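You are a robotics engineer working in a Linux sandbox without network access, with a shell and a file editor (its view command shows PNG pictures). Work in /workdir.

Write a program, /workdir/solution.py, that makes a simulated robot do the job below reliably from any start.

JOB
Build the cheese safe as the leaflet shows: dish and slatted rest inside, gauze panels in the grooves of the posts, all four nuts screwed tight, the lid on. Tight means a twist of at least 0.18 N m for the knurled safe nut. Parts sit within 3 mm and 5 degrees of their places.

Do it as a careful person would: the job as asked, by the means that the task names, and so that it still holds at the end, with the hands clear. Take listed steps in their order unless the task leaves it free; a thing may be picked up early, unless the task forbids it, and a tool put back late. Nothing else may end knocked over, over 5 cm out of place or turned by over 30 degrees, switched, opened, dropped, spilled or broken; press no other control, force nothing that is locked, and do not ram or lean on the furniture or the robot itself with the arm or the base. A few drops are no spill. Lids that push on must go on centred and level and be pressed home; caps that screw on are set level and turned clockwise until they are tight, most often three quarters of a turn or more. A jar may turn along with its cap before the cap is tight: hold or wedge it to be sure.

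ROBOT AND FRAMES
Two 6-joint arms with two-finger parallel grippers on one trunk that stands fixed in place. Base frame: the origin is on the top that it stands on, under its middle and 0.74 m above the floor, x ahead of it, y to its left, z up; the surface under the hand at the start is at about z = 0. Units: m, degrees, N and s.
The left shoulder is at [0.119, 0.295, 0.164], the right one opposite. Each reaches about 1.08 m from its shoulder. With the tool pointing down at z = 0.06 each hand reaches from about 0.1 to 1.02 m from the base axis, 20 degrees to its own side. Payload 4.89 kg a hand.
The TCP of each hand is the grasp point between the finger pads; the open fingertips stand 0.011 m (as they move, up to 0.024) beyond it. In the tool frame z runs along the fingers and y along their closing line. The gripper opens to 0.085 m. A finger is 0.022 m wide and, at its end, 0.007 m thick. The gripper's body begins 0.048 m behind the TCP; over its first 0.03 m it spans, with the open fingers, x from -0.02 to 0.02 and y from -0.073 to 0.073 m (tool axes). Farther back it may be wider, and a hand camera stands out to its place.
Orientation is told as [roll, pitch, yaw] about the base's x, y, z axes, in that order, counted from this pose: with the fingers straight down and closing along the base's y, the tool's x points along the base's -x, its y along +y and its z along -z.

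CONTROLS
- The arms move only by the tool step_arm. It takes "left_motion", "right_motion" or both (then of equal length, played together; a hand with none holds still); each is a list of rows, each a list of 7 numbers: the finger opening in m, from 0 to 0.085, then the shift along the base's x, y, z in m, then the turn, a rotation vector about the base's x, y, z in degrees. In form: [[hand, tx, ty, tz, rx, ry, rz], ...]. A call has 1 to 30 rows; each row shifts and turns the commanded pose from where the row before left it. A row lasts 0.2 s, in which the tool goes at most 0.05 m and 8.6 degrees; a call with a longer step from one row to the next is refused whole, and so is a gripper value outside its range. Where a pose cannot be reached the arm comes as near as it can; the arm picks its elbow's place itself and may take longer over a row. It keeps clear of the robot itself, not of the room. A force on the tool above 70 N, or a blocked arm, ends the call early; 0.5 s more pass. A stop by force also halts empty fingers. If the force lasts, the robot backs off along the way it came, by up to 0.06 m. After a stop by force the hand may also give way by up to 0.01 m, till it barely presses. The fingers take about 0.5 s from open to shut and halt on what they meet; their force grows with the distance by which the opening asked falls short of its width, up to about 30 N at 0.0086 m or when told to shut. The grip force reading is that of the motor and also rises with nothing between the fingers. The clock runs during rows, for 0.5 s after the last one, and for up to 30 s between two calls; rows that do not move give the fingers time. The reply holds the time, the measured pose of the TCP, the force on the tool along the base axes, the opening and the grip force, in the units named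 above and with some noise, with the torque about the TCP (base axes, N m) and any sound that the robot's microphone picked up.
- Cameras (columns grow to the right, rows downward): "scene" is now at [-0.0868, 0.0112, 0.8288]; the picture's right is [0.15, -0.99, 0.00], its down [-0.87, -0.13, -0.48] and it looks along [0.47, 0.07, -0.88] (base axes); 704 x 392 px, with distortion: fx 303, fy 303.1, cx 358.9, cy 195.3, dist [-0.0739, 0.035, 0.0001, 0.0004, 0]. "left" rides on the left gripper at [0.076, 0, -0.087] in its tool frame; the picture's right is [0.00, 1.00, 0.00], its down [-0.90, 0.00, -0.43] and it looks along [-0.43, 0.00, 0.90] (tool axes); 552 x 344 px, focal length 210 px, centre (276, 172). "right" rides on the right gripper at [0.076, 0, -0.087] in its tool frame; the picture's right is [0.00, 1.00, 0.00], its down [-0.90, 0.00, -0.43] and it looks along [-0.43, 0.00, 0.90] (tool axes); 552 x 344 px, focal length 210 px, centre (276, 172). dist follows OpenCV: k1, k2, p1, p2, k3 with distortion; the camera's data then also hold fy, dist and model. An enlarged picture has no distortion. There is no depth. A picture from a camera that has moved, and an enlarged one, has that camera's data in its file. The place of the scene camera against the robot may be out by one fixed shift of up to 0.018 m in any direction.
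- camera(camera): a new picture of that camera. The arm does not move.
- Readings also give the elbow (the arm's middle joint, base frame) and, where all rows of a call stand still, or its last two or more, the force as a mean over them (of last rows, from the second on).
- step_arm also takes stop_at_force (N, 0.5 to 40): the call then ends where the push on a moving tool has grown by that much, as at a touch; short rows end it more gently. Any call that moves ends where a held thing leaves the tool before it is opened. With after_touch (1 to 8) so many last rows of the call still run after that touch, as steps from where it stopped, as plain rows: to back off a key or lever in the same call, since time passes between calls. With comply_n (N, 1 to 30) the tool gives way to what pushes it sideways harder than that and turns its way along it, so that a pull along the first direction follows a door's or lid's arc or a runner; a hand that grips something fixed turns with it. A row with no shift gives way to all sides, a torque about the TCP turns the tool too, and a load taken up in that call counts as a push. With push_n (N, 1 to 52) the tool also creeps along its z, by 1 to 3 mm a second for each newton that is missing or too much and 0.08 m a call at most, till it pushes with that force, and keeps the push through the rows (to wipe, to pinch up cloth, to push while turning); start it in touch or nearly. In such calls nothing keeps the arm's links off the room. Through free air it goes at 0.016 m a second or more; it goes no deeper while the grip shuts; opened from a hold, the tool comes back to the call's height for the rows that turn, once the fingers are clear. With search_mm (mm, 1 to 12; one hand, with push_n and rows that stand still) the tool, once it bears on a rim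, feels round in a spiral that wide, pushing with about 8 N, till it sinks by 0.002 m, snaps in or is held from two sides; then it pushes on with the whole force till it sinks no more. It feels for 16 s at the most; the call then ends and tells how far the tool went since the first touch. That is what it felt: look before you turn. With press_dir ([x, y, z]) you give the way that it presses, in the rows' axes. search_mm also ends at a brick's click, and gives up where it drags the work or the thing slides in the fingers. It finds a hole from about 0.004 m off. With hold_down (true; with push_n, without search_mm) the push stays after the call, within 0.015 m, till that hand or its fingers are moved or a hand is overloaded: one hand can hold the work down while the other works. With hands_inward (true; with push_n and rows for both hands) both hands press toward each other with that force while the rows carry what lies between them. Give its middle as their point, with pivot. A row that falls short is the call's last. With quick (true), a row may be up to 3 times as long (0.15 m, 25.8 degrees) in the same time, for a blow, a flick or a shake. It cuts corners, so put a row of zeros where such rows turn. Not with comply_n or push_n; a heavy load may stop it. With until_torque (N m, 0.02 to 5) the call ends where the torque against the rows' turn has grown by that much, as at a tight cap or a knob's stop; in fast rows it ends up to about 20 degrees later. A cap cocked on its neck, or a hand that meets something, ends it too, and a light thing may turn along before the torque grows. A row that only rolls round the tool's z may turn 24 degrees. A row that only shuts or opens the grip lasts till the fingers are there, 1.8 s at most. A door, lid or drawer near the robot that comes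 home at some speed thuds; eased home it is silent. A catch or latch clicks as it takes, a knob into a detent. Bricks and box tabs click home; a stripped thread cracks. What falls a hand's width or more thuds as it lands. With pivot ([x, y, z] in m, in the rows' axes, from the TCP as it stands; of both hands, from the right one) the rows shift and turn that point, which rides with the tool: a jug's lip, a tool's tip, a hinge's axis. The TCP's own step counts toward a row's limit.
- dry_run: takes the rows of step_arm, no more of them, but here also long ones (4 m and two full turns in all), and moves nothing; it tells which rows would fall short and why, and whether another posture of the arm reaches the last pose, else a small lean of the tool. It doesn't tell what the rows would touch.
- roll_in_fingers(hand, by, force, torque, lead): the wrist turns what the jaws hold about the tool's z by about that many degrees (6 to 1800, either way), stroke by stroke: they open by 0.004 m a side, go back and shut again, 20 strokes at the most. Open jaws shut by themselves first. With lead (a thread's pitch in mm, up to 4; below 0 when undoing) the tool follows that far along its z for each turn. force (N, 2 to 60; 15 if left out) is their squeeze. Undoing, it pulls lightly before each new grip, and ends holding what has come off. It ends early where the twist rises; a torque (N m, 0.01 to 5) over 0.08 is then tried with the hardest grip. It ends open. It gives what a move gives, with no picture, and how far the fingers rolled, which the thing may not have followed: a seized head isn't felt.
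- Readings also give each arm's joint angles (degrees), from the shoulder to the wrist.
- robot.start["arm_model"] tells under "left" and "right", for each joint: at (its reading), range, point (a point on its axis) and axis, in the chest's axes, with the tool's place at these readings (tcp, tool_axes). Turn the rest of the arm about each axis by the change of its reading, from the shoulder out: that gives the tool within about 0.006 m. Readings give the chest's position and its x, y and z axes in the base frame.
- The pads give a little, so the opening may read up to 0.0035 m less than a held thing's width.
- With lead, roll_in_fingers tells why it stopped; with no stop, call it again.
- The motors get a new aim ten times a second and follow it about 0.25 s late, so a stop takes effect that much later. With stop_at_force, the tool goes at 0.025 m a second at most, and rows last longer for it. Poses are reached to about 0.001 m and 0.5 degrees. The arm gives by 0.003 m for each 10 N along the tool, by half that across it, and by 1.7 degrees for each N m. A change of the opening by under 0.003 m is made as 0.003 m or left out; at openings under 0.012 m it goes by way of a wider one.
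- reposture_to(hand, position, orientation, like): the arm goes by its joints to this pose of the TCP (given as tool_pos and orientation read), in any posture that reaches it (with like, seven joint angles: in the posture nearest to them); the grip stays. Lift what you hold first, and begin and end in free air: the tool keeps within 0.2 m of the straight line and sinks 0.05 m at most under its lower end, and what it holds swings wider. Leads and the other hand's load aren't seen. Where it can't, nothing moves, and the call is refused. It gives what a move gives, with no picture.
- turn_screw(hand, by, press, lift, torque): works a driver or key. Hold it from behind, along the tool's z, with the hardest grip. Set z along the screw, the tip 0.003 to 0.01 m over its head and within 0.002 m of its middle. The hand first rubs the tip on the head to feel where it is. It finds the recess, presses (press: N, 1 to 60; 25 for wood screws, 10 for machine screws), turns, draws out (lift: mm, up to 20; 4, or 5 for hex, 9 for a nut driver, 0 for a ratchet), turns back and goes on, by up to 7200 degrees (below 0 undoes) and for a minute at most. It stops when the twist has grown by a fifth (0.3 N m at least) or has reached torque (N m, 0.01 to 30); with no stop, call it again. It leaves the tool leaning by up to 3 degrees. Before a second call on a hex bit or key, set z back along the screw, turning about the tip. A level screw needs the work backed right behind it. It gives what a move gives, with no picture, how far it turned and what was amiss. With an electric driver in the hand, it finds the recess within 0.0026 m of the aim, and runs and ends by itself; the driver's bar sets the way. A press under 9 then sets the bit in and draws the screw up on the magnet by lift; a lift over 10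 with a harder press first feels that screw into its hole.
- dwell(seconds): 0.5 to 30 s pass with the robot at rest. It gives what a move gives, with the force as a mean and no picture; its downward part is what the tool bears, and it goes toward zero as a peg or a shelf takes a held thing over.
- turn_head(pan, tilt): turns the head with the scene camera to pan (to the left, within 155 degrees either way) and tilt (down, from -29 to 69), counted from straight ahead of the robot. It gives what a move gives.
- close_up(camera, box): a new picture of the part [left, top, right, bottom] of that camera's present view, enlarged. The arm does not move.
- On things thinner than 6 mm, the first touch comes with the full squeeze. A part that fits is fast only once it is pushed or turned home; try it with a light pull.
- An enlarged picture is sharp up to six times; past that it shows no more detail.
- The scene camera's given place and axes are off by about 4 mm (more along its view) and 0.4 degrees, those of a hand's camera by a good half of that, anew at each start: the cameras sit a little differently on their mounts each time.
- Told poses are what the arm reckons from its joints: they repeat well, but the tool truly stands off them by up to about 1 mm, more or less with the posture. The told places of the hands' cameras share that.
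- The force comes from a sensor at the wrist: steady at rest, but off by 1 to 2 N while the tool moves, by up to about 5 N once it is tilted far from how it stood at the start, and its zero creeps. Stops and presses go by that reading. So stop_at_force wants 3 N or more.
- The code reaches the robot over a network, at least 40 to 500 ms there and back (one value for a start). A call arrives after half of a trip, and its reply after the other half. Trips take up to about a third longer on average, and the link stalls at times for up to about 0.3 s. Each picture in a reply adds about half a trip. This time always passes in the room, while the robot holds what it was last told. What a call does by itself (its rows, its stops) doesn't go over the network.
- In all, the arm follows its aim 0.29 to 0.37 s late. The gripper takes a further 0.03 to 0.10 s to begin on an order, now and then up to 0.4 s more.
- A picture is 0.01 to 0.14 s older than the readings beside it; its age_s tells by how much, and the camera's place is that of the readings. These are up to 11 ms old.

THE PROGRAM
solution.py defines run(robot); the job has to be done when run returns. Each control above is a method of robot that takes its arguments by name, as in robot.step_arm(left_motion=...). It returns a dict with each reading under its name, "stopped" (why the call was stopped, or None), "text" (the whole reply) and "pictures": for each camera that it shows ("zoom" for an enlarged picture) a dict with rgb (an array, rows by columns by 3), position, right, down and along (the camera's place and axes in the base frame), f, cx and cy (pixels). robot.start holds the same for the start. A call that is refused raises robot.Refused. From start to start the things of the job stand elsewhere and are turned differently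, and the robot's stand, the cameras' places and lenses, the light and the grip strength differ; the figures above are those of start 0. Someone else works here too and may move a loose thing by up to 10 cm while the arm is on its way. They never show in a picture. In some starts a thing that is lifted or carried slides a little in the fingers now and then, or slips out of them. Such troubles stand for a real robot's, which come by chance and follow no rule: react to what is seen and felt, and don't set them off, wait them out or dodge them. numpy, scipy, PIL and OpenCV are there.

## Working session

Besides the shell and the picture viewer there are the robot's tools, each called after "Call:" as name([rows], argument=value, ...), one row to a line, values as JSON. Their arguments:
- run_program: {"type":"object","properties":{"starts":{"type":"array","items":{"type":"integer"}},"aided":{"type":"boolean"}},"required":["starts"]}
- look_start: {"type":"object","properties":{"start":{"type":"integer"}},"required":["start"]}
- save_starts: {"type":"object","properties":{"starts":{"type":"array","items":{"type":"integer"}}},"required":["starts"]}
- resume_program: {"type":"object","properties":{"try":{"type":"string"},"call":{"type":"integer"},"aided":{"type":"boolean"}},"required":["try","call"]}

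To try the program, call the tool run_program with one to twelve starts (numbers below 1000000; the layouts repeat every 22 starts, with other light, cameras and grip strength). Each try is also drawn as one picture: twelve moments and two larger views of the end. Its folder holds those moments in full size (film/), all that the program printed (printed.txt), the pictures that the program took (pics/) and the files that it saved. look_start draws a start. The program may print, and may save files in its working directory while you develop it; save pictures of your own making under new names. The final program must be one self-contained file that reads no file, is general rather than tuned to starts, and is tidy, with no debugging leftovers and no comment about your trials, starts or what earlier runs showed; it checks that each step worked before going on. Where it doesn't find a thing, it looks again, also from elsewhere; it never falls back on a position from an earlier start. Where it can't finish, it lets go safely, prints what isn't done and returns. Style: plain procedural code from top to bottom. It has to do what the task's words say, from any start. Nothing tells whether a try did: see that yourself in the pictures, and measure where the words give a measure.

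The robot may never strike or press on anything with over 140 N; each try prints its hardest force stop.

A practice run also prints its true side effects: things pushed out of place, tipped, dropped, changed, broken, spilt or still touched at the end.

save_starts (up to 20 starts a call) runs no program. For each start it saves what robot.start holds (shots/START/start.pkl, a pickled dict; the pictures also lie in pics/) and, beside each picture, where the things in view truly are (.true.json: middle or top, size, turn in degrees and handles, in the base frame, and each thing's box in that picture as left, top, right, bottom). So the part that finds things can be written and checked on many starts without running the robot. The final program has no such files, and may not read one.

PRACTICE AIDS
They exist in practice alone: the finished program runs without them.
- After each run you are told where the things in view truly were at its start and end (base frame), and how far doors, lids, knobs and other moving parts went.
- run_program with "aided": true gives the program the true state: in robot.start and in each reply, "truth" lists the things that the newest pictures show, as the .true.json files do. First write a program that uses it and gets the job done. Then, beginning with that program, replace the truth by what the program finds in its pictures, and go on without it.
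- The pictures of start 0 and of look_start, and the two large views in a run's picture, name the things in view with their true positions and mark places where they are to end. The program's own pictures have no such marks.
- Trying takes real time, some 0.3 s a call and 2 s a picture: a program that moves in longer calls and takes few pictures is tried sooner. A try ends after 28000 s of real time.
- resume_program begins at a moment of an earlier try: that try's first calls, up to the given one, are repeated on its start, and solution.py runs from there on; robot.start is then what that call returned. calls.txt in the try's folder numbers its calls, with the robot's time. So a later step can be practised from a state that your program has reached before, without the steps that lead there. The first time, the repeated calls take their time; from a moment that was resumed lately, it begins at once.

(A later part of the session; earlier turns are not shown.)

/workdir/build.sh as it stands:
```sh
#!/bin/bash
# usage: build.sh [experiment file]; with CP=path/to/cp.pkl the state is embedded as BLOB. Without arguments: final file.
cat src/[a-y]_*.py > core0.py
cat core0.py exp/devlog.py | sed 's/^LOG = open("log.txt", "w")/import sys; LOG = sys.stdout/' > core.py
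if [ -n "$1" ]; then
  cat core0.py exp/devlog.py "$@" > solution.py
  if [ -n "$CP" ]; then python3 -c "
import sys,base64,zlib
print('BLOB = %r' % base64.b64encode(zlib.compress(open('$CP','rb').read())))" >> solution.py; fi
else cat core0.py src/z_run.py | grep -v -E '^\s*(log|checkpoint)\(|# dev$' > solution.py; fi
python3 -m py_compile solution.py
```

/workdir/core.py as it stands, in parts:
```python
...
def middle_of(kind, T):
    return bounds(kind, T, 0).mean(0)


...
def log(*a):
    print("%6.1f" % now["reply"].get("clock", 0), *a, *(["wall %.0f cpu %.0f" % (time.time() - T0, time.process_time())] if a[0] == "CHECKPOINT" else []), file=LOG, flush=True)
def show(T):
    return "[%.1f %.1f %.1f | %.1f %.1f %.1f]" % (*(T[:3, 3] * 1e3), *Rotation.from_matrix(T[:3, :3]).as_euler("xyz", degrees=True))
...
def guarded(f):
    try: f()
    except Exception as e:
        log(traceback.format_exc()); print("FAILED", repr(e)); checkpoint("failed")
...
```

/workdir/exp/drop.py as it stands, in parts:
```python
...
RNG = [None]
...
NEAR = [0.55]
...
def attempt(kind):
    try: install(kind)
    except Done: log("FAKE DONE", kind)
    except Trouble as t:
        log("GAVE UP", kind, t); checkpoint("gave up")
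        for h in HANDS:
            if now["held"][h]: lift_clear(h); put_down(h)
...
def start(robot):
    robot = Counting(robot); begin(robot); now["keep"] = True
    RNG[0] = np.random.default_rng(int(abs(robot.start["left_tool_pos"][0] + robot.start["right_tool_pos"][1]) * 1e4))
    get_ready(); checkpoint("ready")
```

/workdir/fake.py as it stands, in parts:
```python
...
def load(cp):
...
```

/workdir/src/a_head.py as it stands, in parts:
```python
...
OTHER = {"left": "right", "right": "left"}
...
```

```bash
cd /workdir; for r in 038 040; do for d in runs/${r}_start*; do echo "$d $(grep CHECKPOINT $d/log.txt | tail -1 | cut -c1-90) troubles $(grep -c 'TROUBLE' $d/log.txt) slips $(grep -c SLIP $d/log.txt)"; done; done; for d in runs/041_start*; do echo "$d $(grep CHECKPOINT $d/log.txt | tail -1 | cut -c1-90)"; done; nproc; uptime
```

```text
runs/038_start254 2078.2 CHECKPOINT lid done call 949 wall 11067 cpu 227 troubles 2 slips 0
runs/038_start255 1838.9 CHECKPOINT lid done call 844 wall 9956 cpu 234 troubles 2 slips 1
runs/038_start256 1555.8 CHECKPOINT lid done call 715 wall 8587 cpu 172 troubles 1 slips 1
runs/038_start257 1194.0 CHECKPOINT failed call 587 wall 7329 cpu 121 troubles 3 slips 1
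runs/038_start258 1458.2 CHECKPOINT lid done call 671 wall 8161 cpu 163 troubles 0 slips 0
runs/038_start259  446.1 CHECKPOINT failed call 221 wall 1601 cpu 152 troubles 1 slips 1
runs/038_start260 1660.7 CHECKPOINT lid done call 818 wall 9211 cpu 227 troubles 2 slips 0
runs/038_start261  689.9 CHECKPOINT failed call 421 wall 3534 cpu 117 troubles 1 slips 1
runs/038_start262 1752.7 CHECKPOINT lid done call 721 wall 9021 cpu 228 troubles 2 slips 2
runs/038_start263 1546.9 CHECKPOINT lid done call 668 wall 8447 cpu 200 troubles 0 slips 0
runs/038_start264 1158.1 CHECKPOINT failed call 541 wall 7192 cpu 105 troubles 2 slips 0
runs/038_start265 1425.5 CHECKPOINT lid done call 627 wall 7880 cpu 148 troubles 0 slips 0
runs/040_start266 1390.8 CHECKPOINT lid done call 660 wall 8013 cpu 157 troubles 0 slips 0
runs/040_start267 1341.1 CHECKPOINT lid done call 644 wall 7359 cpu 152 troubles 1 slips 1
runs/040_start268 1246.8 CHECKPOINT failed call 783 wall 4901 cpu 186 troubles 14 slips 1
runs/040_start269 1632.9 CHECKPOINT lid done call 725 wall 8684 cpu 190 troubles 5 slips 4
runs/040_start270 1377.3 CHECKPOINT lid done call 641 wall 7608 cpu 156 troubles 0 slips 0
runs/040_start271 1498.5 CHECKPOINT lid done call 684 wall 8105 cpu 177 troubles 2 slips 2
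runs/040_start272 1408.1 CHECKPOINT lid done call 673 wall 7980 cpu 181 troubles 1 slips 0
runs/040_start273 1564.2 CHECKPOINT lid done call 709 wall 8219 cpu 198 troubles 4 slips 0
runs/040_start274 1676.0 CHECKPOINT lid done call 700 wall 8908 cpu 198 troubles 2 slips 0
runs/040_start275 1336.8 CHECKPOINT lid done call 639 wall 7618 cpu 140 troubles 0 slips 0
runs/040_start276  695.3 CHECKPOINT failed call 416 wall 2713 cpu 132 troubles 4 slips 2
runs/040_start277 1454.0 CHECKPOINT failed call 778 wall 5818 cpu 205 troubles 13 slips 1
runs/041_start278  193.9 CHECKPOINT flat long 1 call 73 wall 1071 cpu 215
runs/041_start279  352.6 CHECKPOINT flat short 2 call 151 wall 1558 cpu 176
runs/041_start280  362.1 CHECKPOINT flat short 2 call 176 wall 1816 cpu 264
runs/041_start281  358.3 CHECKPOINT flat short 2 call 141 wall 1920 cpu 341
runs/041_start282  393.0 CHECKPOINT flat short 2 call 186 wall 1657 cpu 189
runs/041_start283  501.5 CHECKPOINT failed call 212 wall 2516 cpu 359
runs/041_start284  308.9 CHECKPOINT flat short 2 call 112 wall 1473 cpu 189
runs/041_start285  239.4 CHECKPOINT flat long 1 call 93 wall 953 cpu 45
runs/041_start286  330.8 CHECKPOINT flat long 1 call 137 wall 1431 cpu 56
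runs/041_start287  369.3 CHECKPOINT flat long 1 call 152 wall 1654 cpu 219
runs/041_start288  285.6 CHECKPOINT flat short 2 call 120 wall 1362 cpu 171
runs/041_start289  499.1 CHECKPOINT failed call 220 wall 2431 cpu 316
2
 01:07:00 up 22:40,  0 users,  load average: 0.34, 0.12, 0.32
```

```bash
cd /workdir; cat > exp/h3.py <<'E'
DROPS = {"long": 99, "short": 99}
LIMIT = 490
NEAR[0] = 0.12
_send, _take_tipped, _drop, _find_again, _tip_up = send, take_tipped, drop, find_again, tip_up
class TimeUp(Exception): pass
def truth(name, tag):
    kind = things[name]["kind"]; m = middle_of(kind, things[name]["pose"])
    L = sorted([t for t in now.get("truth") or [] if kind in t["name"]], key=lambda t: np.linalg.norm(np.array(t["centre"]) - m))
    log("STATE", tag, name, np.round(m, 3), show(things[name]["pose"]), "TRUE", [(t["centre"], t["yaw"], t["tilt"]) for t in L[:1]])
def send(hand, poses, still=2, **o):
    if now["reply"]["clock"] > LIMIT: raise TimeUp()
    return _send(hand, poses, still, **o)
def tip_up(hand, name, stroke, grasp):
    _tip_up(hand, name, stroke, grasp)
    now["robot"].camera(camera=OTHER[hand]); truth(name, "tipped")
def take_tipped(hand, name, grasp):
    now["robot"].camera(camera=hand); truth(name, "before close")
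    _take_tipped(hand, name, grasp)
    now["robot"].camera(camera=hand); truth(name, "lifted")
def drop(hand, goal):
    if now["reply"]["clock"] > LIMIT - 90:
        log("RESULT in hand at the end"); raise TimeUp()
    log("RESULT in hand")
    now.update(leeway=0.0, missed=0, tried=[])
    _drop(hand, goal)
def find_again(name):
    _find_again(name); truth(name, "found")
def run(robot):
    def body():
        start(robot); now["keep"] = False
        kinds = ["long", "short"]; RNG[0].shuffle(kinds)
        for kind in kinds: attempt(kind)
    guarded(body)
E
./build.sh exp/drop.py exp/h3.py; cat > t52.py <<'E'
from fake import *
for seed in (0,1):
    G=load('runs/040_start266/cp_50.pkl')
    now,things=G['now'],G['things']
    type(now['robot']).camera=lambda s,**k:{}
    G['start']=lambda r: G['RNG'].__setitem__(0,np.random.default_rng(seed))
    def fa(name):
        T=things[name]['pose']; kind=things[name]['kind']; fr=things[name].pop('from',None)
        if fr is not None:
            m=G['middle_of'](kind,T); R=G['swing'](T[:3,1],G['Z'])
            things[name]['pose']=G['pose']((m[0]-.2*(abs(m[1]-.05)<.2),m[1],0.003+.008*(m[1]>.25)),R)@G['shifted'](T,-m)
    G['_find_again']=fa; G['regain']=lambda name: None
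    G['run'](None)
E
time python3 t52.py 2>&1 | grep -v " plan long\| plan short" | cut -c1-200 | head -70
```

```text
 124.9 at grasp long 1 [0.0 0.0 0.0 | -0.0 0.0 -0.0] tool [440.4 480.6 124.9 | 0.0 -15.1 89.8] F [-0.4, 0.1, -0.2] T [0.0, -0.05, -0.01] w 0.0220 g 33
 125.8 closed tool [440.4 480.6 124.9 | 0.0 -15.1 89.8] F [-0.4, 0.1, -0.2] T [0.0, -0.05, -0.01] w 0.0060 g 33
 128.5 RESULT in hand
 130.4 DROPPED long 1 [440.4 485.3 202.1 | 0.0 -0.1 89.8]
 130.4 TROUBLE dropped
 130.4 STATE found long 1 [0.44  0.485 0.011] [385.9 485.5 11.0 | 90.0 0.0 89.7] TRUE []
 144.1 lever plan left long 1 cost 3.02 [5.6e+01 6.9e+01 1.2e-02] length 0.175 depth 0.023 stop [461.7 377.7 35.2 | 0.0 -15.0 89.7] touch [462.6 567.5 39.0 | -22.0 0.0 -0.3]
 145.0 lever plan left long 1 cost 3.09 [5.6e+01 6.9e+01 1.2e-02] length 0.175 depth 0.023 stop [461.7 377.7 35.2 | 0.0 -15.0 89.7] touch [462.6 567.5 39.0 | 22.0 0.0 179.7]
 145.9 lever plan left long 1 cost 3.38 [6.4e+01 7.7e+01 1.2e-02] length 0.175 depth 0.020 stop [439.9 377.8 35.2 | 0.0 -15.0 89.7] touch [440.8 567.6 39.0 | -22.0 0.0 -0.3]
 159.5 at grasp long 1 [0.0 0.0 0.0 | -0.0 0.0 -0.0] tool [439.9 377.8 35.2 | 0.0 -15.0 89.7] F [1.9, 0.1, -2.1] T [0.13, 0.42, 0.22] w 0.0060 g 0
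 169.3 at grasp long 1 [0.0 0.0 0.0 | -0.0 0.0 0.0] tool [440.9 572.6 39.0 | -22.0 0.0 -0.3] F [-0.4, 0.1, -0.2] T [0.0, -0.05, -0.01] w 0.0300 g 33
 172.6 lever touch [0.0 -13.9 5.6 | -0.0 0.0 0.0] tool [440.8 552.6 39.0 | -22.0 0.0 -0.3] F [-0.4, 0.1, -0.2] T [0.0, -0.05, -0.01] w 0.0300 g 33 stop tool [439.9 377.8 35.2 | 0.0 -15.0 89.7] F [1.9,
 189.1 levered tool [440.2 441.6 182.4 | -13.0 0.0 -0.3] F [-0.4, 0.1, -0.2] T [0.0, -0.05, -0.01] w 0.0300 g 33 stop tool [439.9 377.8 35.2 | 0.0 -15.0 89.7] F [1.9, 0.1, -2.1] T [0.13, 0.42, 0.22] w
 189.1 STATE tipped long 1 [0.44  0.421 0.093] [385.6 421.3 93.3 | 90.0 -77.0 89.7] TRUE []
 197.5 STATE before close long 1 [0.44  0.421 0.093] [385.6 421.3 93.3 | 90.0 -77.0 89.7] TRUE []
 198.4 closed tool [440.2 441.6 182.4 | -13.0 0.0 -0.3] F [-0.4, 0.1, -0.2] T [0.0, -0.05, -0.01] w 0.0060 g 33
 201.1 STATE lifted long 1 [0.44  0.421 0.128] [385.6 421.3 128.3 | 90.0 -77.0 89.7] TRUE []
solution.py:2441: UserWarning: Gimbal lock detected. Setting third angle to zero since it is not possible to uniquely determine all angles.
  _find_again(name); truth(name, "found")
 218.2 STATE found long 1 [0.24  0.049 0.077] [201.5 87.4 77.5 | 135.0 -90.0 0.0] TRUE []
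 230.5 at grasp long 1 [0.0 0.0 0.0 | -0.0 0.0 0.0] tool [283.8 5.1 90.5 | -0.0 50.0 -45.0] F [-0.4, 0.1, -0.2] T [0.0, -0.05, -0.01] w 0.0220 g 33
 231.4 closed tool [283.8 5.1 90.5 | -0.0 50.0 -45.0] F [-0.4, 0.1, -0.2] T [0.0, -0.05, -0.01] w 0.0060 g 33
 233.9 RESULT in hand
solution.py:2439: UserWarning: Gimbal lock detected. Setting third angle to zero since it is not possible to uniquely determine all angles.
  _drop(hand, goal)
 237.0 DROPPED long 1 [200.9 87.8 184.4 | 135.0 -90.0 0.0]
 237.0 TROUBLE dropped
 237.0 STATE found long 1 [0.039 0.049 0.003] [0.9 87.8 3.0 | 90.0 0.0 45.0] TRUE []
 256.9 STATE found long 1 [0.039 0.049 0.003] [0.9 87.8 3.0 | 90.0 0.0 45.0] TRUE []
 274.5 STUCK long 1 [0.9 87.8 3.0 | 90.0 0.0 45.0]
 284.4 at grasp long 0 [0.0 0.0 0.0 | 0.0 0.0 -0.0] tool [375.4 480.8 124.9 | 0.0 -15.1 89.8] F [-0.4, 0.1, -0.2] T [0.0, -0.05, -0.01] w 0.0220 g 33
 285.3 closed tool [375.4 480.8 124.9 | 0.0 -15.1 89.8] F [-0.4, 0.1, -0.2] T [0.0, -0.05, -0.01] w 0.0060 g 33
 288.0 RESULT in hand
 292.3 DROPPED long 0 [444.8 308.2 202.1 | 0.1 -0.0 -4.3]
 292.3 TROUBLE dropped
 292.3 STATE found long 0 [0.445 0.308 0.011] [448.9 362.5 11.0 | 90.0 0.0 -4.3] TRUE []
 306.8 lever plan left long 0 cost 3.05 [5.6e+01 6.9e+01 1.2e-02] length 0.175 depth 0.023 stop [342.8 332.9 34.2 | 15.0 0.0 -14.3] touch [528.6 323.7 39.0 | 22.0 0.0 85.7]
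 319.4 at grasp long 0 [0.0 0.0 0.0 | 0.0 0.0 0.0] tool [342.8 332.9 34.2 | 15.0 0.0 -14.3] F [1.9, 0.1, -2.1] T [0.13, 0.42, 0.22] w 0.0060 g 0
 328.4 at grasp long 0 [0.0 0.0 0.0 | -0.0 0.0 -0.0] tool [533.6 323.4 39.0 | 22.0 0.0 85.7] F [-0.4, 0.1, -0.2] T [0.0, -0.05, -0.01] w 0.0300 g 33
 331.7 lever touch [0.0 13.9 5.6 | 0.0 0.0 -0.0] tool [513.7 324.9 39.0 | 22.0 0.0 85.7] F [-0.4, 0.1, -0.2] T [0.0, -0.05, -0.01] w 0.0300 g 33 stop tool [342.8 332.9 34.2 | 15.0 0.0 -14.3] F [1.9, 0
 346.8 levered tool [426.6 331.4 172.5 | 21.0 0.0 85.7] F [-0.4, 0.1, -0.2] T [0.0, -0.05, -0.01] w 0.0300 g 33 stop tool [342.8 332.9 34.2 | 15.0 0.0 -14.3] F [1.9, 0.1, -2.1] T [0.13, 0.42, 0.22] w 
 346.8 STATE tipped long 0 [0.393 0.312 0.09 ] [397.3 366.4 89.7 | 90.0 -69.0 -4.3] TRUE []
 354.2 STATE before close long 0 [0.393 0.312 0.09 ] [397.3 366.4 89.7 | 90.0 -69.0 -4.3] TRUE []
 355.1 closed tool [426.6 331.4 172.5 | 21.0 0.0 85.7] F [-0.4, 0.1, -0.2] T [0.0, -0.05, -0.01] w 0.0060 g 33
 357.8 STATE lifted long 0 [0.393 0.312 0.125] [397.3 366.4 124.7 | 90.0 -69.0 -4.3] TRUE []
 376.8 STATE found long 0 [0.24  0.049 0.078] [278.5 10.3 77.5 | -45.0 -90.0 0.0] TRUE []
 390.9 at grasp long 0 [0.0 0.0 0.0 | 0.0 0.0 -0.0] tool [283.8 5.1 90.5 | -0.0 50.0 -45.0] F [-0.4, 0.1, -0.2] T [0.0, -0.05, -0.01] w 0.0220 g 33
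 391.8 closed tool [283.8 5.1 90.5 | -0.0 50.0 -45.0] F [-0.4, 0.1, -0.2] T [0.0, -0.05, -0.01] w 0.0060 g 33
 394.3 RESULT in hand
 398.2 DROPPED long 0 [497.4 189.2 179.7 | -0.1 -31.9 105.8]
 398.2 TROUBLE dropped
 398.2 STATE found long 0 [0.305 0.161 0.003] [252.8 176.5 3.0 | 90.0 -0.0 73.9] TRUE []
 414.1 lever plan left long 0 cost 3.00 [5.6e+01 6.9e+01 1.2e-02] length 0.175 depth 0.023 stop [254.4 64.3 27.2 | -0.0 -15.0 73.9] touch [307.1 246.6 31.0 | -22.0 -0.0 -16.1]
 426.9 at grasp long 0 [0.0 0.0 0.0 | 0.0 0.0 0.0] tool [254.4 64.3 27.2 | -0.0 -15.0 73.9] F [1.9, 0.1, -2.1] T [0.13, 0.42, 0.22] w 0.0060 g 0
 437.7 at grasp long 0 [0.0 0.0 0.0 | 0.0 0.0 -0.0] tool [308.5 251.4 31.0 | -22.0 -0.0 -16.1] F [-0.4, 0.1, -0.2] T [0.0, -0.05, -0.01] w 0.0300 g 33
 441.0 lever touch [-0.0 -13.9 5.6 | 0.0 0.0 -0.0] tool [302.9 232.2 31.0 | -22.0 -0.0 -16.1] F [-0.4, 0.1, -0.2] T [0.0, -0.05, -0.01] w 0.0300 g 33 stop tool [254.4 64.3 27.2 | -0.0 -15.0 73.9] F [1
 456.1 levered tool [278.7 148.3 164.5 | -21.0 0.0 -16.1] F [-0.4, 0.1, -0.2] T [0.0, -0.05, -0.01] w 0.0300 g 33 stop tool [254.4 64.3 27.2 | -0.0 -15.0 73.9] F [1.9, 0.1, -2.1] T [0.13, 0.42, 0.22] 
 456.1 STATE tipped long 0 [0.291 0.112 0.082] [238.4 126.9 81.7 | 90.0 -69.0 73.9] TRUE []
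 463.5 STATE before close long 0 [0.291 0.112 0.082] [238.4 126.9 81.7 | 90.0 -69.0 73.9] TRUE []
 464.4 closed tool [278.7 148.3 164.5 | -21.0 0.0 -16.1] F [-0.4, 0.1, -0.2] T [0.0, -0.05, -0.01] w 0.0060 g 33
 467.1 STATE lifted long 0 [0.291 0.112 0.117] [238.4 126.9 116.7 | 90.0 -69.0 73.9] TRUE []
 481.8 STATE found long 0 [0.24  0.049 0.078] [201.5 87.4 77.5 | 135.0 -90.0 0.0] TRUE []
 490.6 Traceback (most recent call last):
  File "solution.py", line 2347, in guarded
    try: f()
         ~^^
  File "solution.py", line 2446, in body
    for kind in kinds: attempt(kind)
                       ~~~~~~~^^^^^^
  File "solution.py", line 2404, in attempt
real	2m10.108s
user	2m9.462s
sys	0m0.113s
```

Call:
run_program(starts=[290,291,292,293,294,295,296,297,298,299,300,301], aided=true)

```text
start 290: the program ran to its end; ended at 491 s after 284 calls; force stops 0; side effects: none; picture: runs/042_start290/film.png
truly, at the start (base frame, m): cheese safe base middle [0.196, 0.146, 0.08], turned 82.0 degrees; grooved safe post middle [0.275, 0.534, 0.066], turned 90.0 degrees; grooved safe post middle [0.275, 0.468, 0.066], turned 90.0 degrees; grooved safe post middle [0.275, 0.402, 0.066], turned 90.0 degrees; grooved safe post middle [0.275, 0.336, 0.066], turned 90.0 degrees; long gauze panel middle [0.425, 0.435, 0.063], turned -90.0 degrees; long gauze panel middle [0.49, 0.435, 0.063], turned -90.0 degrees; short gauze panel middle [0.355, 0.504, 0.063], turned -90.0 degrees; short gauze panel middle [0.355, 0.366, 0.063], turned -90.0 degrees; little vinegar dish middle [0.618, 0.343, 0.018], turned 3.0 degrees; slatted cheese rest middle [0.632, 0.477, 0.03], turned 117.0 degrees; safe top frame middle [0.436, -0.235, 0.024], turned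 -90.0 degrees; cheese safe lid middle [0.292, -0.183, 0.03], turned -90.0 degrees; knurled safe nut middle [0.265, -0.349, 0.017], turned -90.0 degrees; knurled safe nut middle [0.419, -0.089, 0.01], turned 127.0 degrees; knurled safe nut middle [0.309, -0.379, 0.012], turned 11.0 degrees
truly, at the end (base frame, m): cheese safe base middle [0.41, 0.102, 0.08], turned 90.0 degrees; grooved safe post middle [0.274, 0.534, 0.066], turned 90.0 degrees; grooved safe post middle [0.274, 0.468, 0.066], turned 90.0 degrees; grooved safe post middle [0.274, 0.402, 0.066], turned 90.0 degrees; grooved safe post middle [0.274, 0.336, 0.066], turned 90.0 degrees; long gauze panel middle [0.317, 0.075, 0.022], turned -156.0 degrees; long gauze panel middle [0.457, 0.415, 0.06], turned -90.0 degrees; short gauze panel middle [0.354, 0.504, 0.063], turned -90.0 degrees; short gauze panel middle [0.354, 0.366, 0.063], turned -90.0 degrees; little vinegar dish middle [0.618, 0.343, 0.018], turned 3.0 degrees; slatted cheese rest middle [0.632, 0.477, 0.03], turned 117.0 degrees; safe top frame middle [0.436, -0.235, 0.024], turned -90.0 degrees; cheese safe lid middle [0.292, -0.183, 0.03], turned -90.0 degrees; knurled safe nut middle [0.072, -0.177, 0.009], turned 142.0 degrees; knurled safe nut middle [0.265, -0.349, 0.017], turned -90.0 degrees; knurled safe nut middle [0.419, -0.089, 0.01], turned 127.0 degrees
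FAILED TimeUp()

start 291: the program ran to its end; ended at 491 s after 269 calls; force stops 0; side effects: none; picture: runs/042_start291/film.png
truly, at the start (base frame, m): cheese safe base middle [0.215, 0.055, 0.08], turned -102.0 degrees; grooved safe post middle [0.275, 0.434, 0.066], turned 90.0 degrees; grooved safe post middle [0.275, 0.368, 0.066], turned 90.0 degrees; grooved safe post middle [0.275, 0.302, 0.066], turned 90.0 degrees; grooved safe post middle [0.275, 0.236, 0.066], turned 90.0 degrees; long gauze panel middle [0.425, 0.335, 0.063], turned -90.0 degrees; long gauze panel middle [0.49, 0.335, 0.063], turned -90.0 degrees; short gauze panel middle [0.355, 0.404, 0.063], turned -90.0 degrees; short gauze panel middle [0.355, 0.266, 0.063], turned -90.0 degrees; little vinegar dish middle [0.636, 0.251, 0.018], turned -103.0 degrees; slatted cheese rest middle [0.626, 0.422, 0.03], turned 100.0 degrees; safe top frame middle [0.436, -0.335, 0.024], turned -90.0 degrees; cheese safe lid middle [0.292, -0.283, 0.03], turned -90.0 degrees; knurled safe nut middle [0.21, -0.43, 0.009], turned -160.0 degrees; knurled safe nut middle [0.277, -0.421, 0.017], turned 100.0 degrees; knurled safe nut middle [0.321, -0.397, 0.017], turned -90.0 degrees
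truly, at the end (base frame, m): cheese safe base middle [0.41, 0.001, 0.08], turned -90.0 degrees; grooved safe post middle [0.275, 0.434, 0.066], turned 90.0 degrees; grooved safe post middle [0.275, 0.368, 0.066], turned 90.0 degrees; grooved safe post middle [0.275, 0.302, 0.066], turned 90.0 degrees; grooved safe post middle [0.275, 0.236, 0.066], turned 90.0 degrees; long gauze panel middle [0.431, 0.335, 0.063], turned -90.0 degrees; long gauze panel middle [0.49, 0.335, 0.063], turned -90.0 degrees; short gauze panel middle [0.283, 0.141, 0.022], turned -24.0 degrees; short gauze panel middle [0.375, 0.154, 0.019], turned -23.0 degrees; little vinegar dish middle [0.636, 0.251, 0.018], turned -103.0 degrees; slatted cheese rest middle [0.626, 0.422, 0.03], turned 100.0 degrees; safe top frame middle [0.436, -0.335, 0.024], turned -90.0 degrees; cheese safe lid middle [0.292, -0.283, 0.03], turned -90.0 degrees; knurled safe nut middle [0.21, -0.43, 0.009], turned -160.0 degrees; knurled safe nut middle [0.277, -0.421, 0.017], turned 100.0 degrees; knurled safe nut middle [0.321, -0.397, 0.017], turned -90.0 degrees
FAILED TimeUp()

start 292: the program ran to its end; ended at 494 s after 232 calls; force stops 0; side effects: none; picture: runs/042_start292/film.png
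truly, at the start (base frame, m): cheese safe base middle [0.192, 0.049, 0.08], turned 93.0 degrees; grooved safe post middle [0.225, 0.484, 0.066], turned 90.0 degrees; grooved safe post middle [0.225, 0.418, 0.066], turned 90.0 degrees; grooved safe post middle [0.225, 0.352, 0.066], turned 90.0 degrees; grooved safe post middle [0.225, 0.286, 0.066], turned 90.0 degrees; long gauze panel middle [0.375, 0.385, 0.063], turned -90.0 degrees; long gauze panel middle [0.44, 0.385, 0.063], turned -90.0 degrees; short gauze panel middle [0.305, 0.454, 0.063], turned -90.0 degrees; short gauze panel middle [0.305, 0.316, 0.063], turned -90.0 degrees; little vinegar dish middle [0.542, 0.299, 0.018], turned 124.0 degrees; slatted cheese rest middle [0.595, 0.425, 0.03], turned 93.0 degrees; safe top frame middle [0.386, -0.285, 0.024], turned -90.0 degrees; cheese safe lid middle [0.242, -0.233, 0.03], turned -90.0 degrees; knurled safe nut middle [0.176, -0.392, 0.009], turned 153.0 degrees; knurled safe nut middle [0.271, -0.347, 0.017], turned -90.0 degrees; knurled safe nut middle [0.271, -0.399, 0.017], turned -90.0 degrees
truly, at the end (base frame, m): cheese safe base middle [0.41, 0.049, 0.08], turned 90.0 degrees; grooved safe post middle [0.225, 0.484, 0.066], turned 90.0 degrees; grooved safe post middle [0.225, 0.418, 0.066], turned 90.0 degrees; grooved safe post middle [0.225, 0.352, 0.066], turned 90.0 degrees; grooved safe post middle [0.225, 0.286, 0.066], turned 90.0 degrees; long gauze panel middle [0.369, 0.39, 0.063], turned -90.0 degrees; long gauze panel middle [0.446, 0.386, 0.063], turned -90.0 degrees; short gauze panel middle [0.425, 0.358, 0.06], turned -94.0 degrees; short gauze panel middle [0.392, 0.245, 0.01], turned -97.0 degrees; little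 vinegar dish middle [0.542, 0.299, 0.018], turned 124.0 degrees; slatted cheese rest middle [0.595, 0.425, 0.03], turned 93.0 degrees; safe top frame middle [0.386, -0.285, 0.024], turned -90.0 degrees; cheese safe lid middle [0.242, -0.233, 0.03], turned -90.0 degrees; knurled safe nut middle [0.089, -0.274, 0.009], turned -4.0 degrees; knurled safe nut middle [0.176, -0.392, 0.009], turned 153.0 degrees; knurled safe nut middle [0.271, -0.347, 0.017], turned -90.0 degrees
FAILED TimeUp()

start 293: the program ran to its end; ended at 421 s after 254 calls; force stops 0; side effects: cs long0 is still touched; picture: runs/042_start293/film.png
truly, at the start (base frame, m): cheese safe base middle [0.2, 0.059, 0.08], turned -126.0 degrees; grooved safe post middle [0.275, 0.534, 0.066], turned 90.0 degrees; grooved safe post middle [0.275, 0.468, 0.066], turned 90.0 degrees; grooved safe post middle [0.275, 0.402, 0.066], turned 90.0 degrees; grooved safe post middle [0.275, 0.336, 0.066], turned 90.0 degrees; long gauze panel middle [0.425, 0.435, 0.063], turned -90.0 degrees; long gauze panel middle [0.49, 0.435, 0.063], turned -90.0 degrees; short gauze panel middle [0.355, 0.504, 0.063], turned -90.0 degrees; short gauze panel middle [0.355, 0.366, 0.063], turned -90.0 degrees; little vinegar dish middle [0.607, 0.298, 0.018], turned 68.0 degrees; slatted cheese rest middle [0.622, 0.446, 0.03], turned 93.0 degrees; safe top frame middle [0.436, -0.235, 0.024], turned -90.0 degrees; cheese safe lid middle [0.292, -0.183, 0.03], turned -90.0 degrees; knurled safe nut middle [0.246, -0.356, 0.017], turned 89.0 degrees; knurled safe nut middle [0.321, -0.297, 0.017], turned -90.0 degrees; knurled safe nut middle [0.321, -0.349, 0.017], turned -90.0 degrees
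truly, at the end (base frame, m): cheese safe base middle [0.41, 0.094, 0.08], turned -92.0 degrees; grooved safe post middle [0.275, 0.534, 0.066], turned 90.0 degrees; grooved safe post middle [0.275, 0.468, 0.066], turned 90.0 degrees; grooved safe post middle [0.274, 0.402, 0.066], turned 90.0 degrees; grooved safe post middle [0.274, 0.336, 0.066], turned 90.0 degrees; long gauze panel middle [0.177, 0.102, 0.09], turned 136.0 degrees; long gauze panel middle [0.537, 0.43, 0.04], turned -90.0 degrees; short gauze panel middle [0.355, 0.504, 0.063], turned -90.0 degrees; short gauze panel middle [0.354, 0.366, 0.063], turned -90.0 degrees; little vinegar dish middle [0.607, 0.298, 0.018], turned 68.0 degrees; slatted cheese rest middle [0.623, 0.446, 0.03], turned 93.0 degrees; safe top frame middle [0.436, -0.235, 0.024], turned -90.0 degrees; cheese safe lid middle [0.292, -0.183, 0.03], turned -90.0 degrees; knurled safe nut middle [0.058, -0.264, 0.009], turned 73.0 degrees; knurled safe nut middle [0.246, -0.356, 0.017], turned 89.0 degrees; knurled safe nut middle [0.321, -0.297, 0.017], turned -90.0 degrees
FAILED TimeUp()

start 294: the program ran to its end; ended at 493 s after 245 calls; force stops 0; side effects: none; picture: runs/042_start294/film.png
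truly, at the start (base frame, m): cheese safe base middle [0.212, 0.044, 0.08], turned 88.0 degrees; grooved safe post middle [0.275, 0.484, 0.066], turned 90.0 degrees; grooved safe post middle [0.275, 0.418, 0.066], turned 90.0 degrees; grooved safe post middle [0.275, 0.352, 0.066], turned 90.0 degrees; grooved safe post middle [0.275, 0.286, 0.066], turned 90.0 degrees; long gauze panel middle [0.425, 0.385, 0.063], turned -90.0 degrees; long gauze panel middle [0.49, 0.385, 0.063], turned -90.0 degrees; short gauze panel middle [0.355, 0.454, 0.063], turned -90.0 degrees; short gauze panel middle [0.355, 0.316, 0.063], turned -90.0 degrees; little vinegar dish middle [0.581, 0.27, 0.018], turned 28.0 degrees; slatted cheese rest middle [0.624, 0.4, 0.03], turned 106.0 degrees; safe top frame middle [0.436, -0.285, 0.024], turned -90.0 degrees; cheese safe lid middle [0.292, -0.233, 0.03], turned -90.0 degrees; knurled safe nut middle [0.241, -0.394, 0.017], turned -30.0 degrees; knurled safe nut middle [0.321, -0.347, 0.017], turned -90.0 degrees; knurled safe nut middle [0.321, -0.399, 0.017], turned -90.0 degrees
truly, at the end (base frame, m): cheese safe base middle [0.41, 0.047, 0.08], turned 90.0 degrees; grooved safe post middle [0.275, 0.484, 0.066], turned 90.0 degrees; grooved safe post middle [0.275, 0.418, 0.066], turned 90.0 degrees; grooved safe post middle [0.275, 0.352, 0.066], turned 90.0 degrees; grooved safe post middle [0.275, 0.286, 0.066], turned 90.0 degrees; long gauze panel middle [0.425, 0.385, 0.063], turned -90.0 degrees; long gauze panel middle [0.281, 0.124, 0.017], turned 115.0 degrees; short gauze panel middle [0.355, 0.454, 0.063], turned -90.0 degrees; short gauze panel middle [0.355, 0.316, 0.063], turned -90.0 degrees; little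 vinegar dish middle [0.581, 0.27, 0.018], turned 28.0 degrees; slatted cheese rest middle [0.624, 0.4, 0.03], turned 106.0 degrees; safe top frame middle [0.436, -0.285, 0.024], turned -90.0 degrees; cheese safe lid middle [0.292, -0.233, 0.03], turned -90.0 degrees; knurled safe nut middle [0.064, -0.219, 0.009], turned -147.0 degrees; knurled safe nut middle [0.241, -0.394, 0.017], turned -30.0 degrees; knurled safe nut middle [0.321, -0.347, 0.017], turned -90.0 degrees
FAILED TimeUp()

start 295: the program ran to its end; ended at 490 s after 277 calls; force stops 0; side effects: none; picture: runs/042_start295/film.png
truly, at the start (base frame, m): cheese safe base middle [0.201, 0.023, 0.08], turned 116.0 degrees; grooved safe post middle [0.275, 0.434, 0.066], turned 90.0 degrees; grooved safe post middle [0.275, 0.368, 0.066], turned 90.0 degrees; grooved safe post middle [0.275, 0.302, 0.066], turned 90.0 degrees; grooved safe post middle [0.275, 0.236, 0.066], turned 90.0 degrees; long gauze panel middle [0.425, 0.335, 0.063], turned -90.0 degrees; long gauze panel middle [0.49, 0.335, 0.063], turned -90.0 degrees; short gauze panel middle [0.355, 0.404, 0.063], turned -90.0 degrees; short gauze panel middle [0.355, 0.266, 0.063], turned -90.0 degrees; little vinegar dish middle [0.644, 0.26, 0.018], turned -96.0 degrees; slatted cheese rest middle [0.617, 0.424, 0.026], turned -65.0 degrees; safe top frame middle [0.436, -0.335, 0.024], turned -90.0 degrees; cheese safe lid middle [0.292, -0.283, 0.03], turned -90.0 degrees; knurled safe nut middle [0.23, -0.46, 0.01], turned 58.0 degrees; knurled safe nut middle [0.321, -0.397, 0.017], turned -90.0 degrees; knurled safe nut middle [0.321, -0.449, 0.017], turned -90.0 degrees
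truly, at the end (base frame, m): cheese safe base middle [0.409, 0.001, 0.08], turned 90.0 degrees; grooved safe post middle [0.274, 0.434, 0.066], turned 90.0 degrees; grooved safe post middle [0.274, 0.368, 0.066], turned 90.0 degrees; grooved safe post middle [0.274, 0.302, 0.066], turned 90.0 degrees; grooved safe post middle [0.264, 0.236, 0.067], turned 90.0 degrees; long gauze panel middle [0.43, 0.335, 0.063], turned -90.0 degrees; long gauze panel middle [0.489, 0.335, 0.063], turned -90.0 degrees; short gauze panel middle [0.095, 0.172, 0.055], turned 142.0 degrees; short gauze panel middle [0.343, 0.214, 0.02], turned -104.0 degrees; little vinegar dish middle [0.644, 0.26, 0.018], turned -96.0 degrees; slatted cheese rest middle [0.617, 0.424, 0.026], turned -65.0 degrees; safe top frame middle [0.436, -0.335, 0.024], turned -90.0 degrees; cheese safe lid middle [0.292, -0.283, 0.03], turned -90.0 degrees; knurled safe nut middle [0.06, -0.292, 0.009], turned 86.0 degrees; knurled safe nut middle [0.23, -0.46, 0.01], turned 58.0 degrees; knurled safe nut middle [0.321, -0.397, 0.017], turned -90.0 degrees
solution.py:1683: UserWarning: Gimbal lock detected. Setting third angle to zero since it is not possible to uniquely determine all angles.
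  plan = plan_scoop(hand, name)
FAILED TimeUp()

start 296: the program ran to its end; ended at 492 s after 281 calls; force stops 0; side effects: none; picture: runs/042_start296/film.png
truly, at the start (base frame, m): cheese safe base middle [0.211, 0.13, 0.08], turned 81.0 degrees; grooved safe post middle [0.275, 0.584, 0.066], turned 90.0 degrees; grooved safe post middle [0.275, 0.518, 0.066], turned 90.0 degrees; grooved safe post middle [0.275, 0.452, 0.066], turned 90.0 degrees; grooved safe post middle [0.275, 0.386, 0.066], turned 90.0 degrees; long gauze panel middle [0.425, 0.485, 0.063], turned -90.0 degrees; long gauze panel middle [0.49, 0.485, 0.063], turned -90.0 degrees; short gauze panel middle [0.355, 0.554, 0.063], turned -90.0 degrees; short gauze panel middle [0.355, 0.416, 0.063], turned -90.0 degrees; little vinegar dish middle [0.596, 0.342, 0.014], turned 166.0 degrees; slatted cheese rest middle [0.638, 0.572, 0.026], turned 64.0 degrees; safe top frame middle [0.436, -0.185, 0.024], turned -90.0 degrees; cheese safe lid middle [0.292, -0.133, 0.03], turned -90.0 degrees; knurled safe nut middle [0.15, -0.145, 0.009], turned 36.0 degrees; knurled safe nut middle [0.244, -0.313, 0.017], turned -121.0 degrees; knurled safe nut middle [0.313, -0.253, 0.017], turned 44.0 degrees
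truly, at the end (base frame, m): cheese safe base middle [0.41, 0.151, 0.08], turned 90.0 degrees; grooved safe post middle [0.276, 0.587, 0.066], turned 89.0 degrees; grooved safe post middle [0.275, 0.521, 0.066], turned 89.0 degrees; grooved safe post middle [0.273, 0.455, 0.066], turned 89.0 degrees; grooved safe post middle [0.272, 0.389, 0.066], turned 89.0 degrees; long gauze panel middle [0.43, 0.485, 0.063], turned -91.0 degrees; long gauze panel middle [0.489, 0.483, 0.063], turned -91.0 degrees; short gauze panel middle [0.403, 0.496, 0.056], turned -91.0 degrees; short gauze panel middle [0.384, 0.354, 0.017], turned -28.0 degrees; little vinegar dish middle [0.596, 0.342, 0.014], turned 166.0 degrees; slatted cheese rest middle [0.638, 0.572, 0.026], turned 64.0 degrees; safe top frame middle [0.436, -0.185, 0.024], turned -90.0 degrees; cheese safe lid middle [0.292, -0.133, 0.03], turned -90.0 degrees; knurled safe nut middle [0.15, -0.145, 0.009], turned 36.0 degrees; knurled safe nut middle [0.244, -0.313, 0.017], turned -121.0 degrees; knurled safe nut middle [0.313, -0.253, 0.017], turned 44.0 degrees
FAILED TimeUp()

start 297: the program ran to its end; ended at 430 s after 309 calls; force stops 0; side effects: cs short1 is still touched; picture: runs/042_start297/film.png
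truly, at the start (base frame, m): cheese safe base middle [0.194, -0.01, 0.08], turned -176.0 degrees; grooved safe post middle [0.225, 0.484, 0.066], turned 90.0 degrees; grooved safe post middle [0.225, 0.418, 0.066], turned 90.0 degrees; grooved safe post middle [0.225, 0.352, 0.066], turned 90.0 degrees; grooved safe post middle [0.225, 0.286, 0.066], turned 90.0 degrees; long gauze panel middle [0.375, 0.385, 0.063], turned -90.0 degrees; long gauze panel middle [0.44, 0.385, 0.063], turned -90.0 degrees; short gauze panel middle [0.305, 0.454, 0.063], turned -90.0 degrees; short gauze panel middle [0.305, 0.316, 0.063], turned -90.0 degrees; little vinegar dish middle [0.606, 0.246, 0.014], turned -132.0 degrees; slatted cheese rest middle [0.571, 0.403, 0.03], turned 100.0 degrees; safe top frame middle [0.386, -0.285, 0.024], turned -90.0 degrees; cheese safe lid middle [0.242, -0.233, 0.03], turned -90.0 degrees; knurled safe nut middle [0.401, -0.136, 0.009], turned 173.0 degrees; knurled safe nut middle [0.271, -0.347, 0.017], turned -90.0 degrees; knurled safe nut middle [0.271, -0.399, 0.017], turned -90.0 degrees
truly, at the end (base frame, m): cheese safe base middle [0.41, 0.049, 0.08], turned -91.0 degrees; grooved safe post middle [0.224, 0.484, 0.066], turned 90.0 degrees; grooved safe post middle [0.224, 0.418, 0.066], turned 90.0 degrees; grooved safe post middle [0.224, 0.352, 0.066], turned 90.0 degrees; grooved safe post middle [0.225, 0.286, 0.066], turned 90.0 degrees; long gauze panel middle [0.466, 0.198, 0.021], turned -177.0 degrees; long gauze panel middle [0.484, 0.326, 0.037], turned -98.0 degrees; short gauze panel middle [0.304, 0.454, 0.063], turned -90.0 degrees; short gauze panel middle [0.303, 0.316, 0.097], turned -90.0 degrees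; little vinegar dish middle [0.606, 0.246, 0.014], turned -132.0 degrees; slatted cheese rest middle [0.571, 0.403, 0.03], turned 100.0 degrees; safe top frame middle [0.386, -0.285, 0.024], turned -90.0 degrees; cheese safe lid middle [0.242, -0.233, 0.03], turned -90.0 degrees; knurled safe nut middle [0.092, -0.314, 0.009], turned 161.0 degrees; knurled safe nut middle [0.401, -0.136, 0.009], turned 173.0 degrees; knurled safe nut middle [0.271, -0.347, 0.017], turned -90.0 degrees
FAILED TimeUp()

start 298: the program ran to its end; ended at 462 s after 237 calls; force stops 0; side effects: cs short0 is still touched; picture: runs/042_start298/film.png
truly, at the start (base frame, m): cheese safe base middle [0.167, 0.071, 0.08], turned -102.0 degrees; grooved safe post middle [0.225, 0.534, 0.066], turned 90.0 degrees; grooved safe post middle [0.225, 0.468, 0.066], turned 90.0 degrees; grooved safe post middle [0.225, 0.402, 0.066], turned 90.0 degrees; grooved safe post middle [0.225, 0.336, 0.066], turned 90.0 degrees; long gauze panel middle [0.375, 0.435, 0.063], turned -90.0 degrees; long gauze panel middle [0.44, 0.435, 0.063], turned -90.0 degrees; short gauze panel middle [0.305, 0.504, 0.063], turned -90.0 degrees; short gauze panel middle [0.305, 0.366, 0.063], turned -90.0 degrees; little vinegar dish middle [0.6, 0.366, 0.018], turned 94.0 degrees; slatted cheese rest middle [0.554, 0.484, 0.03], turned -92.0 degrees; safe top frame middle [0.386, -0.235, 0.024], turned -90.0 degrees; cheese safe lid middle [0.242, -0.183, 0.03], turned -90.0 degrees; knurled safe nut middle [0.117, -0.251, 0.009], turned 101.0 degrees; knurled safe nut middle [0.225, -0.342, 0.017], turned -102.0 degrees; knurled safe nut middle [0.271, -0.297, 0.017], turned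 -90.0 degrees
truly, at the end (base frame, m): cheese safe base middle [0.41, 0.102, 0.08], turned -90.0 degrees; grooved safe post middle [0.225, 0.534, 0.066], turned 90.0 degrees; grooved safe post middle [0.225, 0.468, 0.066], turned 90.0 degrees; grooved safe post middle [0.225, 0.402, 0.066], turned 90.0 degrees; grooved safe post middle [0.225, 0.336, 0.066], turned 90.0 degrees; long gauze panel middle [0.375, 0.435, 0.063], turned -90.0 degrees; long gauze panel middle [0.44, 0.435, 0.063], turned -90.0 degrees; short gauze panel middle [0.311, 0.503, 0.098], turned -90.0 degrees; short gauze panel middle [0.612, 0.316, 0.02], turned 12.0 degrees; little vinegar dish middle [0.601, 0.366, 0.018], turned 94.0 degrees; slatted cheese rest middle [0.554, 0.484, 0.03], turned -92.0 degrees; safe top frame middle [0.386, -0.235, 0.024], turned -90.0 degrees; cheese safe lid middle [0.242, -0.183, 0.03], turned -90.0 degrees; knurled safe nut middle [0.117, -0.251, 0.009], turned 101.0 degrees; knurled safe nut middle [0.225, -0.342, 0.017], turned -102.0 degrees; knurled safe nut middle [0.271, -0.297, 0.017], turned -90.0 degrees
FAILED TimeUp()

start 299: the program ran to its end; ended at 494 s after 263 calls; force stops 0; side effects: cs board m is still touched; picture: runs/042_start299/film.png
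truly, at the start (base frame, m): cheese safe base middle [0.251, 0.161, 0.08], turned -124.0 degrees; grooved safe post middle [0.225, 0.584, 0.066], turned 90.0 degrees; grooved safe post middle [0.225, 0.518, 0.066], turned 90.0 degrees; grooved safe post middle [0.225, 0.452, 0.066], turned 90.0 degrees; grooved safe post middle [0.225, 0.386, 0.066], turned 90.0 degrees; long gauze panel middle [0.375, 0.485, 0.063], turned -90.0 degrees; long gauze panel middle [0.44, 0.485, 0.063], turned -90.0 degrees; short gauze panel middle [0.305, 0.554, 0.063], turned -90.0 degrees; short gauze panel middle [0.305, 0.416, 0.063], turned -90.0 degrees; little vinegar dish middle [0.566, 0.367, 0.018], turned 29.0 degrees; slatted cheese rest middle [0.601, 0.56, 0.027], turned 107.0 degrees; safe top frame middle [0.386, -0.185, 0.024], turned -90.0 degrees; cheese safe lid middle [0.242, -0.133, 0.03], turned -90.0 degrees; knurled safe nut middle [0.197, -0.255, 0.017], turned 10.0 degrees; knurled safe nut middle [0.215, -0.299, 0.017], turned -90.0 degrees; knurled safe nut middle [0.256, -0.248, 0.017], turned 43.0 degrees
truly, at the end (base frame, m): cheese safe base middle [0.41, 0.149, 0.08], turned -90.0 degrees; grooved safe post middle [0.225, 0.584, 0.066], turned 90.0 degrees; grooved safe post middle [0.225, 0.518, 0.066], turned 90.0 degrees; grooved safe post middle [0.222, 0.452, 0.067], turned 89.0 degrees; grooved safe post middle [0.225, 0.386, 0.066], turned 90.0 degrees; long gauze panel middle [0.375, 0.485, 0.063], turned -90.0 degrees; long gauze panel middle [0.434, 0.49, 0.063], turned -90.0 degrees; short gauze panel middle [0.468, 0.349, 0.011], turned -67.0 degrees; short gauze panel middle [0.27, 0.449, 0.06], turned -94.0 degrees; little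 vinegar dish middle [0.567, 0.368, 0.017], turned 30.0 degrees; slatted cheese rest middle [0.601, 0.56, 0.027], turned 107.0 degrees; safe top frame middle [0.386, -0.185, 0.024], turned -90.0 degrees; cheese safe lid middle [0.242, -0.133, 0.03], turned -90.0 degrees; knurled safe nut middle [0.197, -0.255, 0.017], turned 10.0 degrees; knurled safe nut middle [0.215, -0.299, 0.017], turned -90.0 degrees; knurled safe nut middle [0.256, -0.248, 0.017], turned 43.0 degrees
FAILED TimeUp()

start 300: the program ran to its end; ended at 473 s after 234 calls; force stops 0; side effects: cs long1 is still touched; picture: runs/042_start300/film.png
truly, at the start (base frame, m): cheese safe base middle [0.224, 0.12, 0.08], turned 59.0 degrees; grooved safe post middle [0.225, 0.584, 0.066], turned 90.0 degrees; grooved safe post middle [0.225, 0.518, 0.066], turned 90.0 degrees; grooved safe post middle [0.225, 0.452, 0.066], turned 90.0 degrees; grooved safe post middle [0.225, 0.386, 0.066], turned 90.0 degrees; long gauze panel middle [0.375, 0.485, 0.063], turned -90.0 degrees; long gauze panel middle [0.44, 0.485, 0.063], turned -90.0 degrees; short gauze panel middle [0.305, 0.554, 0.063], turned -90.0 degrees; short gauze panel middle [0.305, 0.416, 0.063], turned -90.0 degrees; little vinegar dish middle [0.595, 0.341, 0.018], turned 24.0 degrees; slatted cheese rest middle [0.563, 0.453, 0.03], turned 91.0 degrees; safe top frame middle [0.386, -0.185, 0.024], turned -90.0 degrees; cheese safe lid middle [0.242, -0.133, 0.03], turned -90.0 degrees; knurled safe nut middle [0.204, -0.335, 0.013], turned -4.0 degrees; knurled safe nut middle [0.37, -0.34, 0.013], turned 180.0 degrees; knurled safe nut middle [0.271, -0.299, 0.017], turned -90.0 degrees
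truly, at the end (base frame, m): cheese safe base middle [0.41, 0.151, 0.08], turned 90.0 degrees; grooved safe post middle [0.225, 0.584, 0.066], turned 90.0 degrees; grooved safe post middle [0.225, 0.518, 0.066], turned 90.0 degrees; grooved safe post middle [0.225, 0.452, 0.066], turned 90.0 degrees; grooved safe post middle [0.225, 0.386, 0.066], turned 90.0 degrees; long gauze panel middle [0.375, 0.485, 0.063], turned -90.0 degrees; long gauze panel middle [0.234, 0.059, 0.122], turned 39.0 degrees; short gauze panel middle [0.305, 0.554, 0.063], turned -90.0 degrees; short gauze panel middle [0.305, 0.416, 0.063], turned -90.0 degrees; little vinegar dish middle [0.595, 0.341, 0.018], turned 24.0 degrees; slatted cheese rest middle [0.562, 0.475, 0.03], turned 92.0 degrees; safe top frame middle [0.386, -0.185, 0.024], turned -90.0 degrees; cheese safe lid middle [0.242, -0.133, 0.03], turned -90.0 degrees; knurled safe nut middle [0.204, -0.335, 0.013], turned -4.0 degrees; knurled safe nut middle [0.37, -0.34, 0.013], turned 180.0 degrees; knurled safe nut middle [0.271, -0.299, 0.017], turned -90.0 degrees
solution.py:1683: UserWarning: Gimbal lock detected. Setting third angle to zero since it is not possible to uniquely determine all angles.
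  plan = plan_scoop(hand, name)
FAILED TimeUp()

start 301: the program ran to its end; ended at 417 s after 203 calls; force stops 0; side effects: cs long1 is still touched; picture: runs/042_start301/film.png
truly, at the start (base frame, m): cheese safe base middle [0.216, -0.039, 0.08], turned 122.0 degrees; grooved safe post middle [0.275, 0.384, 0.066], turned 90.0 degrees; grooved safe post middle [0.275, 0.318, 0.066], turned 90.0 degrees; grooved safe post middle [0.275, 0.252, 0.066], turned 90.0 degrees; grooved safe post middle [0.275, 0.186, 0.066], turned 90.0 degrees; long gauze panel middle [0.425, 0.285, 0.063], turned -90.0 degrees; long gauze panel middle [0.49, 0.285, 0.063], turned -90.0 degrees; short gauze panel middle [0.355, 0.354, 0.063], turned -90.0 degrees; short gauze panel middle [0.355, 0.216, 0.063], turned -90.0 degrees; little vinegar dish middle [0.563, 0.163, 0.018], turned 159.0 degrees; slatted cheese rest middle [0.627, 0.386, 0.026], turned -31.0 degrees; safe top frame middle [0.436, -0.385, 0.024], turned -90.0 degrees; cheese safe lid middle [0.292, -0.333, 0.03], turned -90.0 degrees; knurled safe nut middle [0.16, -0.379, 0.009], turned 120.0 degrees; knurled safe nut middle [0.275, -0.491, 0.017], turned 19.0 degrees; knurled safe nut middle [0.39, -0.236, 0.009], turned 86.0 degrees
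truly, at the end (base frame, m): cheese safe base middle [0.41, -0.048, 0.08], turned 91.0 degrees; grooved safe post middle [0.275, 0.384, 0.066], turned 90.0 degrees; grooved safe post middle [0.275, 0.318, 0.066], turned 90.0 degrees; grooved safe post middle [0.275, 0.252, 0.066], turned 90.0 degrees; grooved safe post middle [0.275, 0.186, 0.066], turned 90.0 degrees; long gauze panel middle [0.425, 0.287, 0.063], turned -91.0 degrees; long gauze panel middle [0.25, 0.042, 0.089], turned -48.0 degrees; short gauze panel middle [0.355, 0.354, 0.063], turned -90.0 degrees; short gauze panel middle [0.355, 0.216, 0.063], turned -90.0 degrees; little vinegar dish middle [0.561, 0.166, 0.018], turned 158.0 degrees; slatted cheese rest middle [0.627, 0.386, 0.026], turned -31.0 degrees; safe top frame middle [0.436, -0.385, 0.024], turned -90.0 degrees; cheese safe lid middle [0.292, -0.333, 0.03], turned -90.0 degrees; knurled safe nut middle [0.16, -0.379, 0.009], turned 120.0 degrees; knurled safe nut middle [0.275, -0.491, 0.017], turned 19.0 degrees; knurled safe nut middle [0.39, -0.236, 0.009], turned 86.0 degrees
FAILED TimeUp()
```

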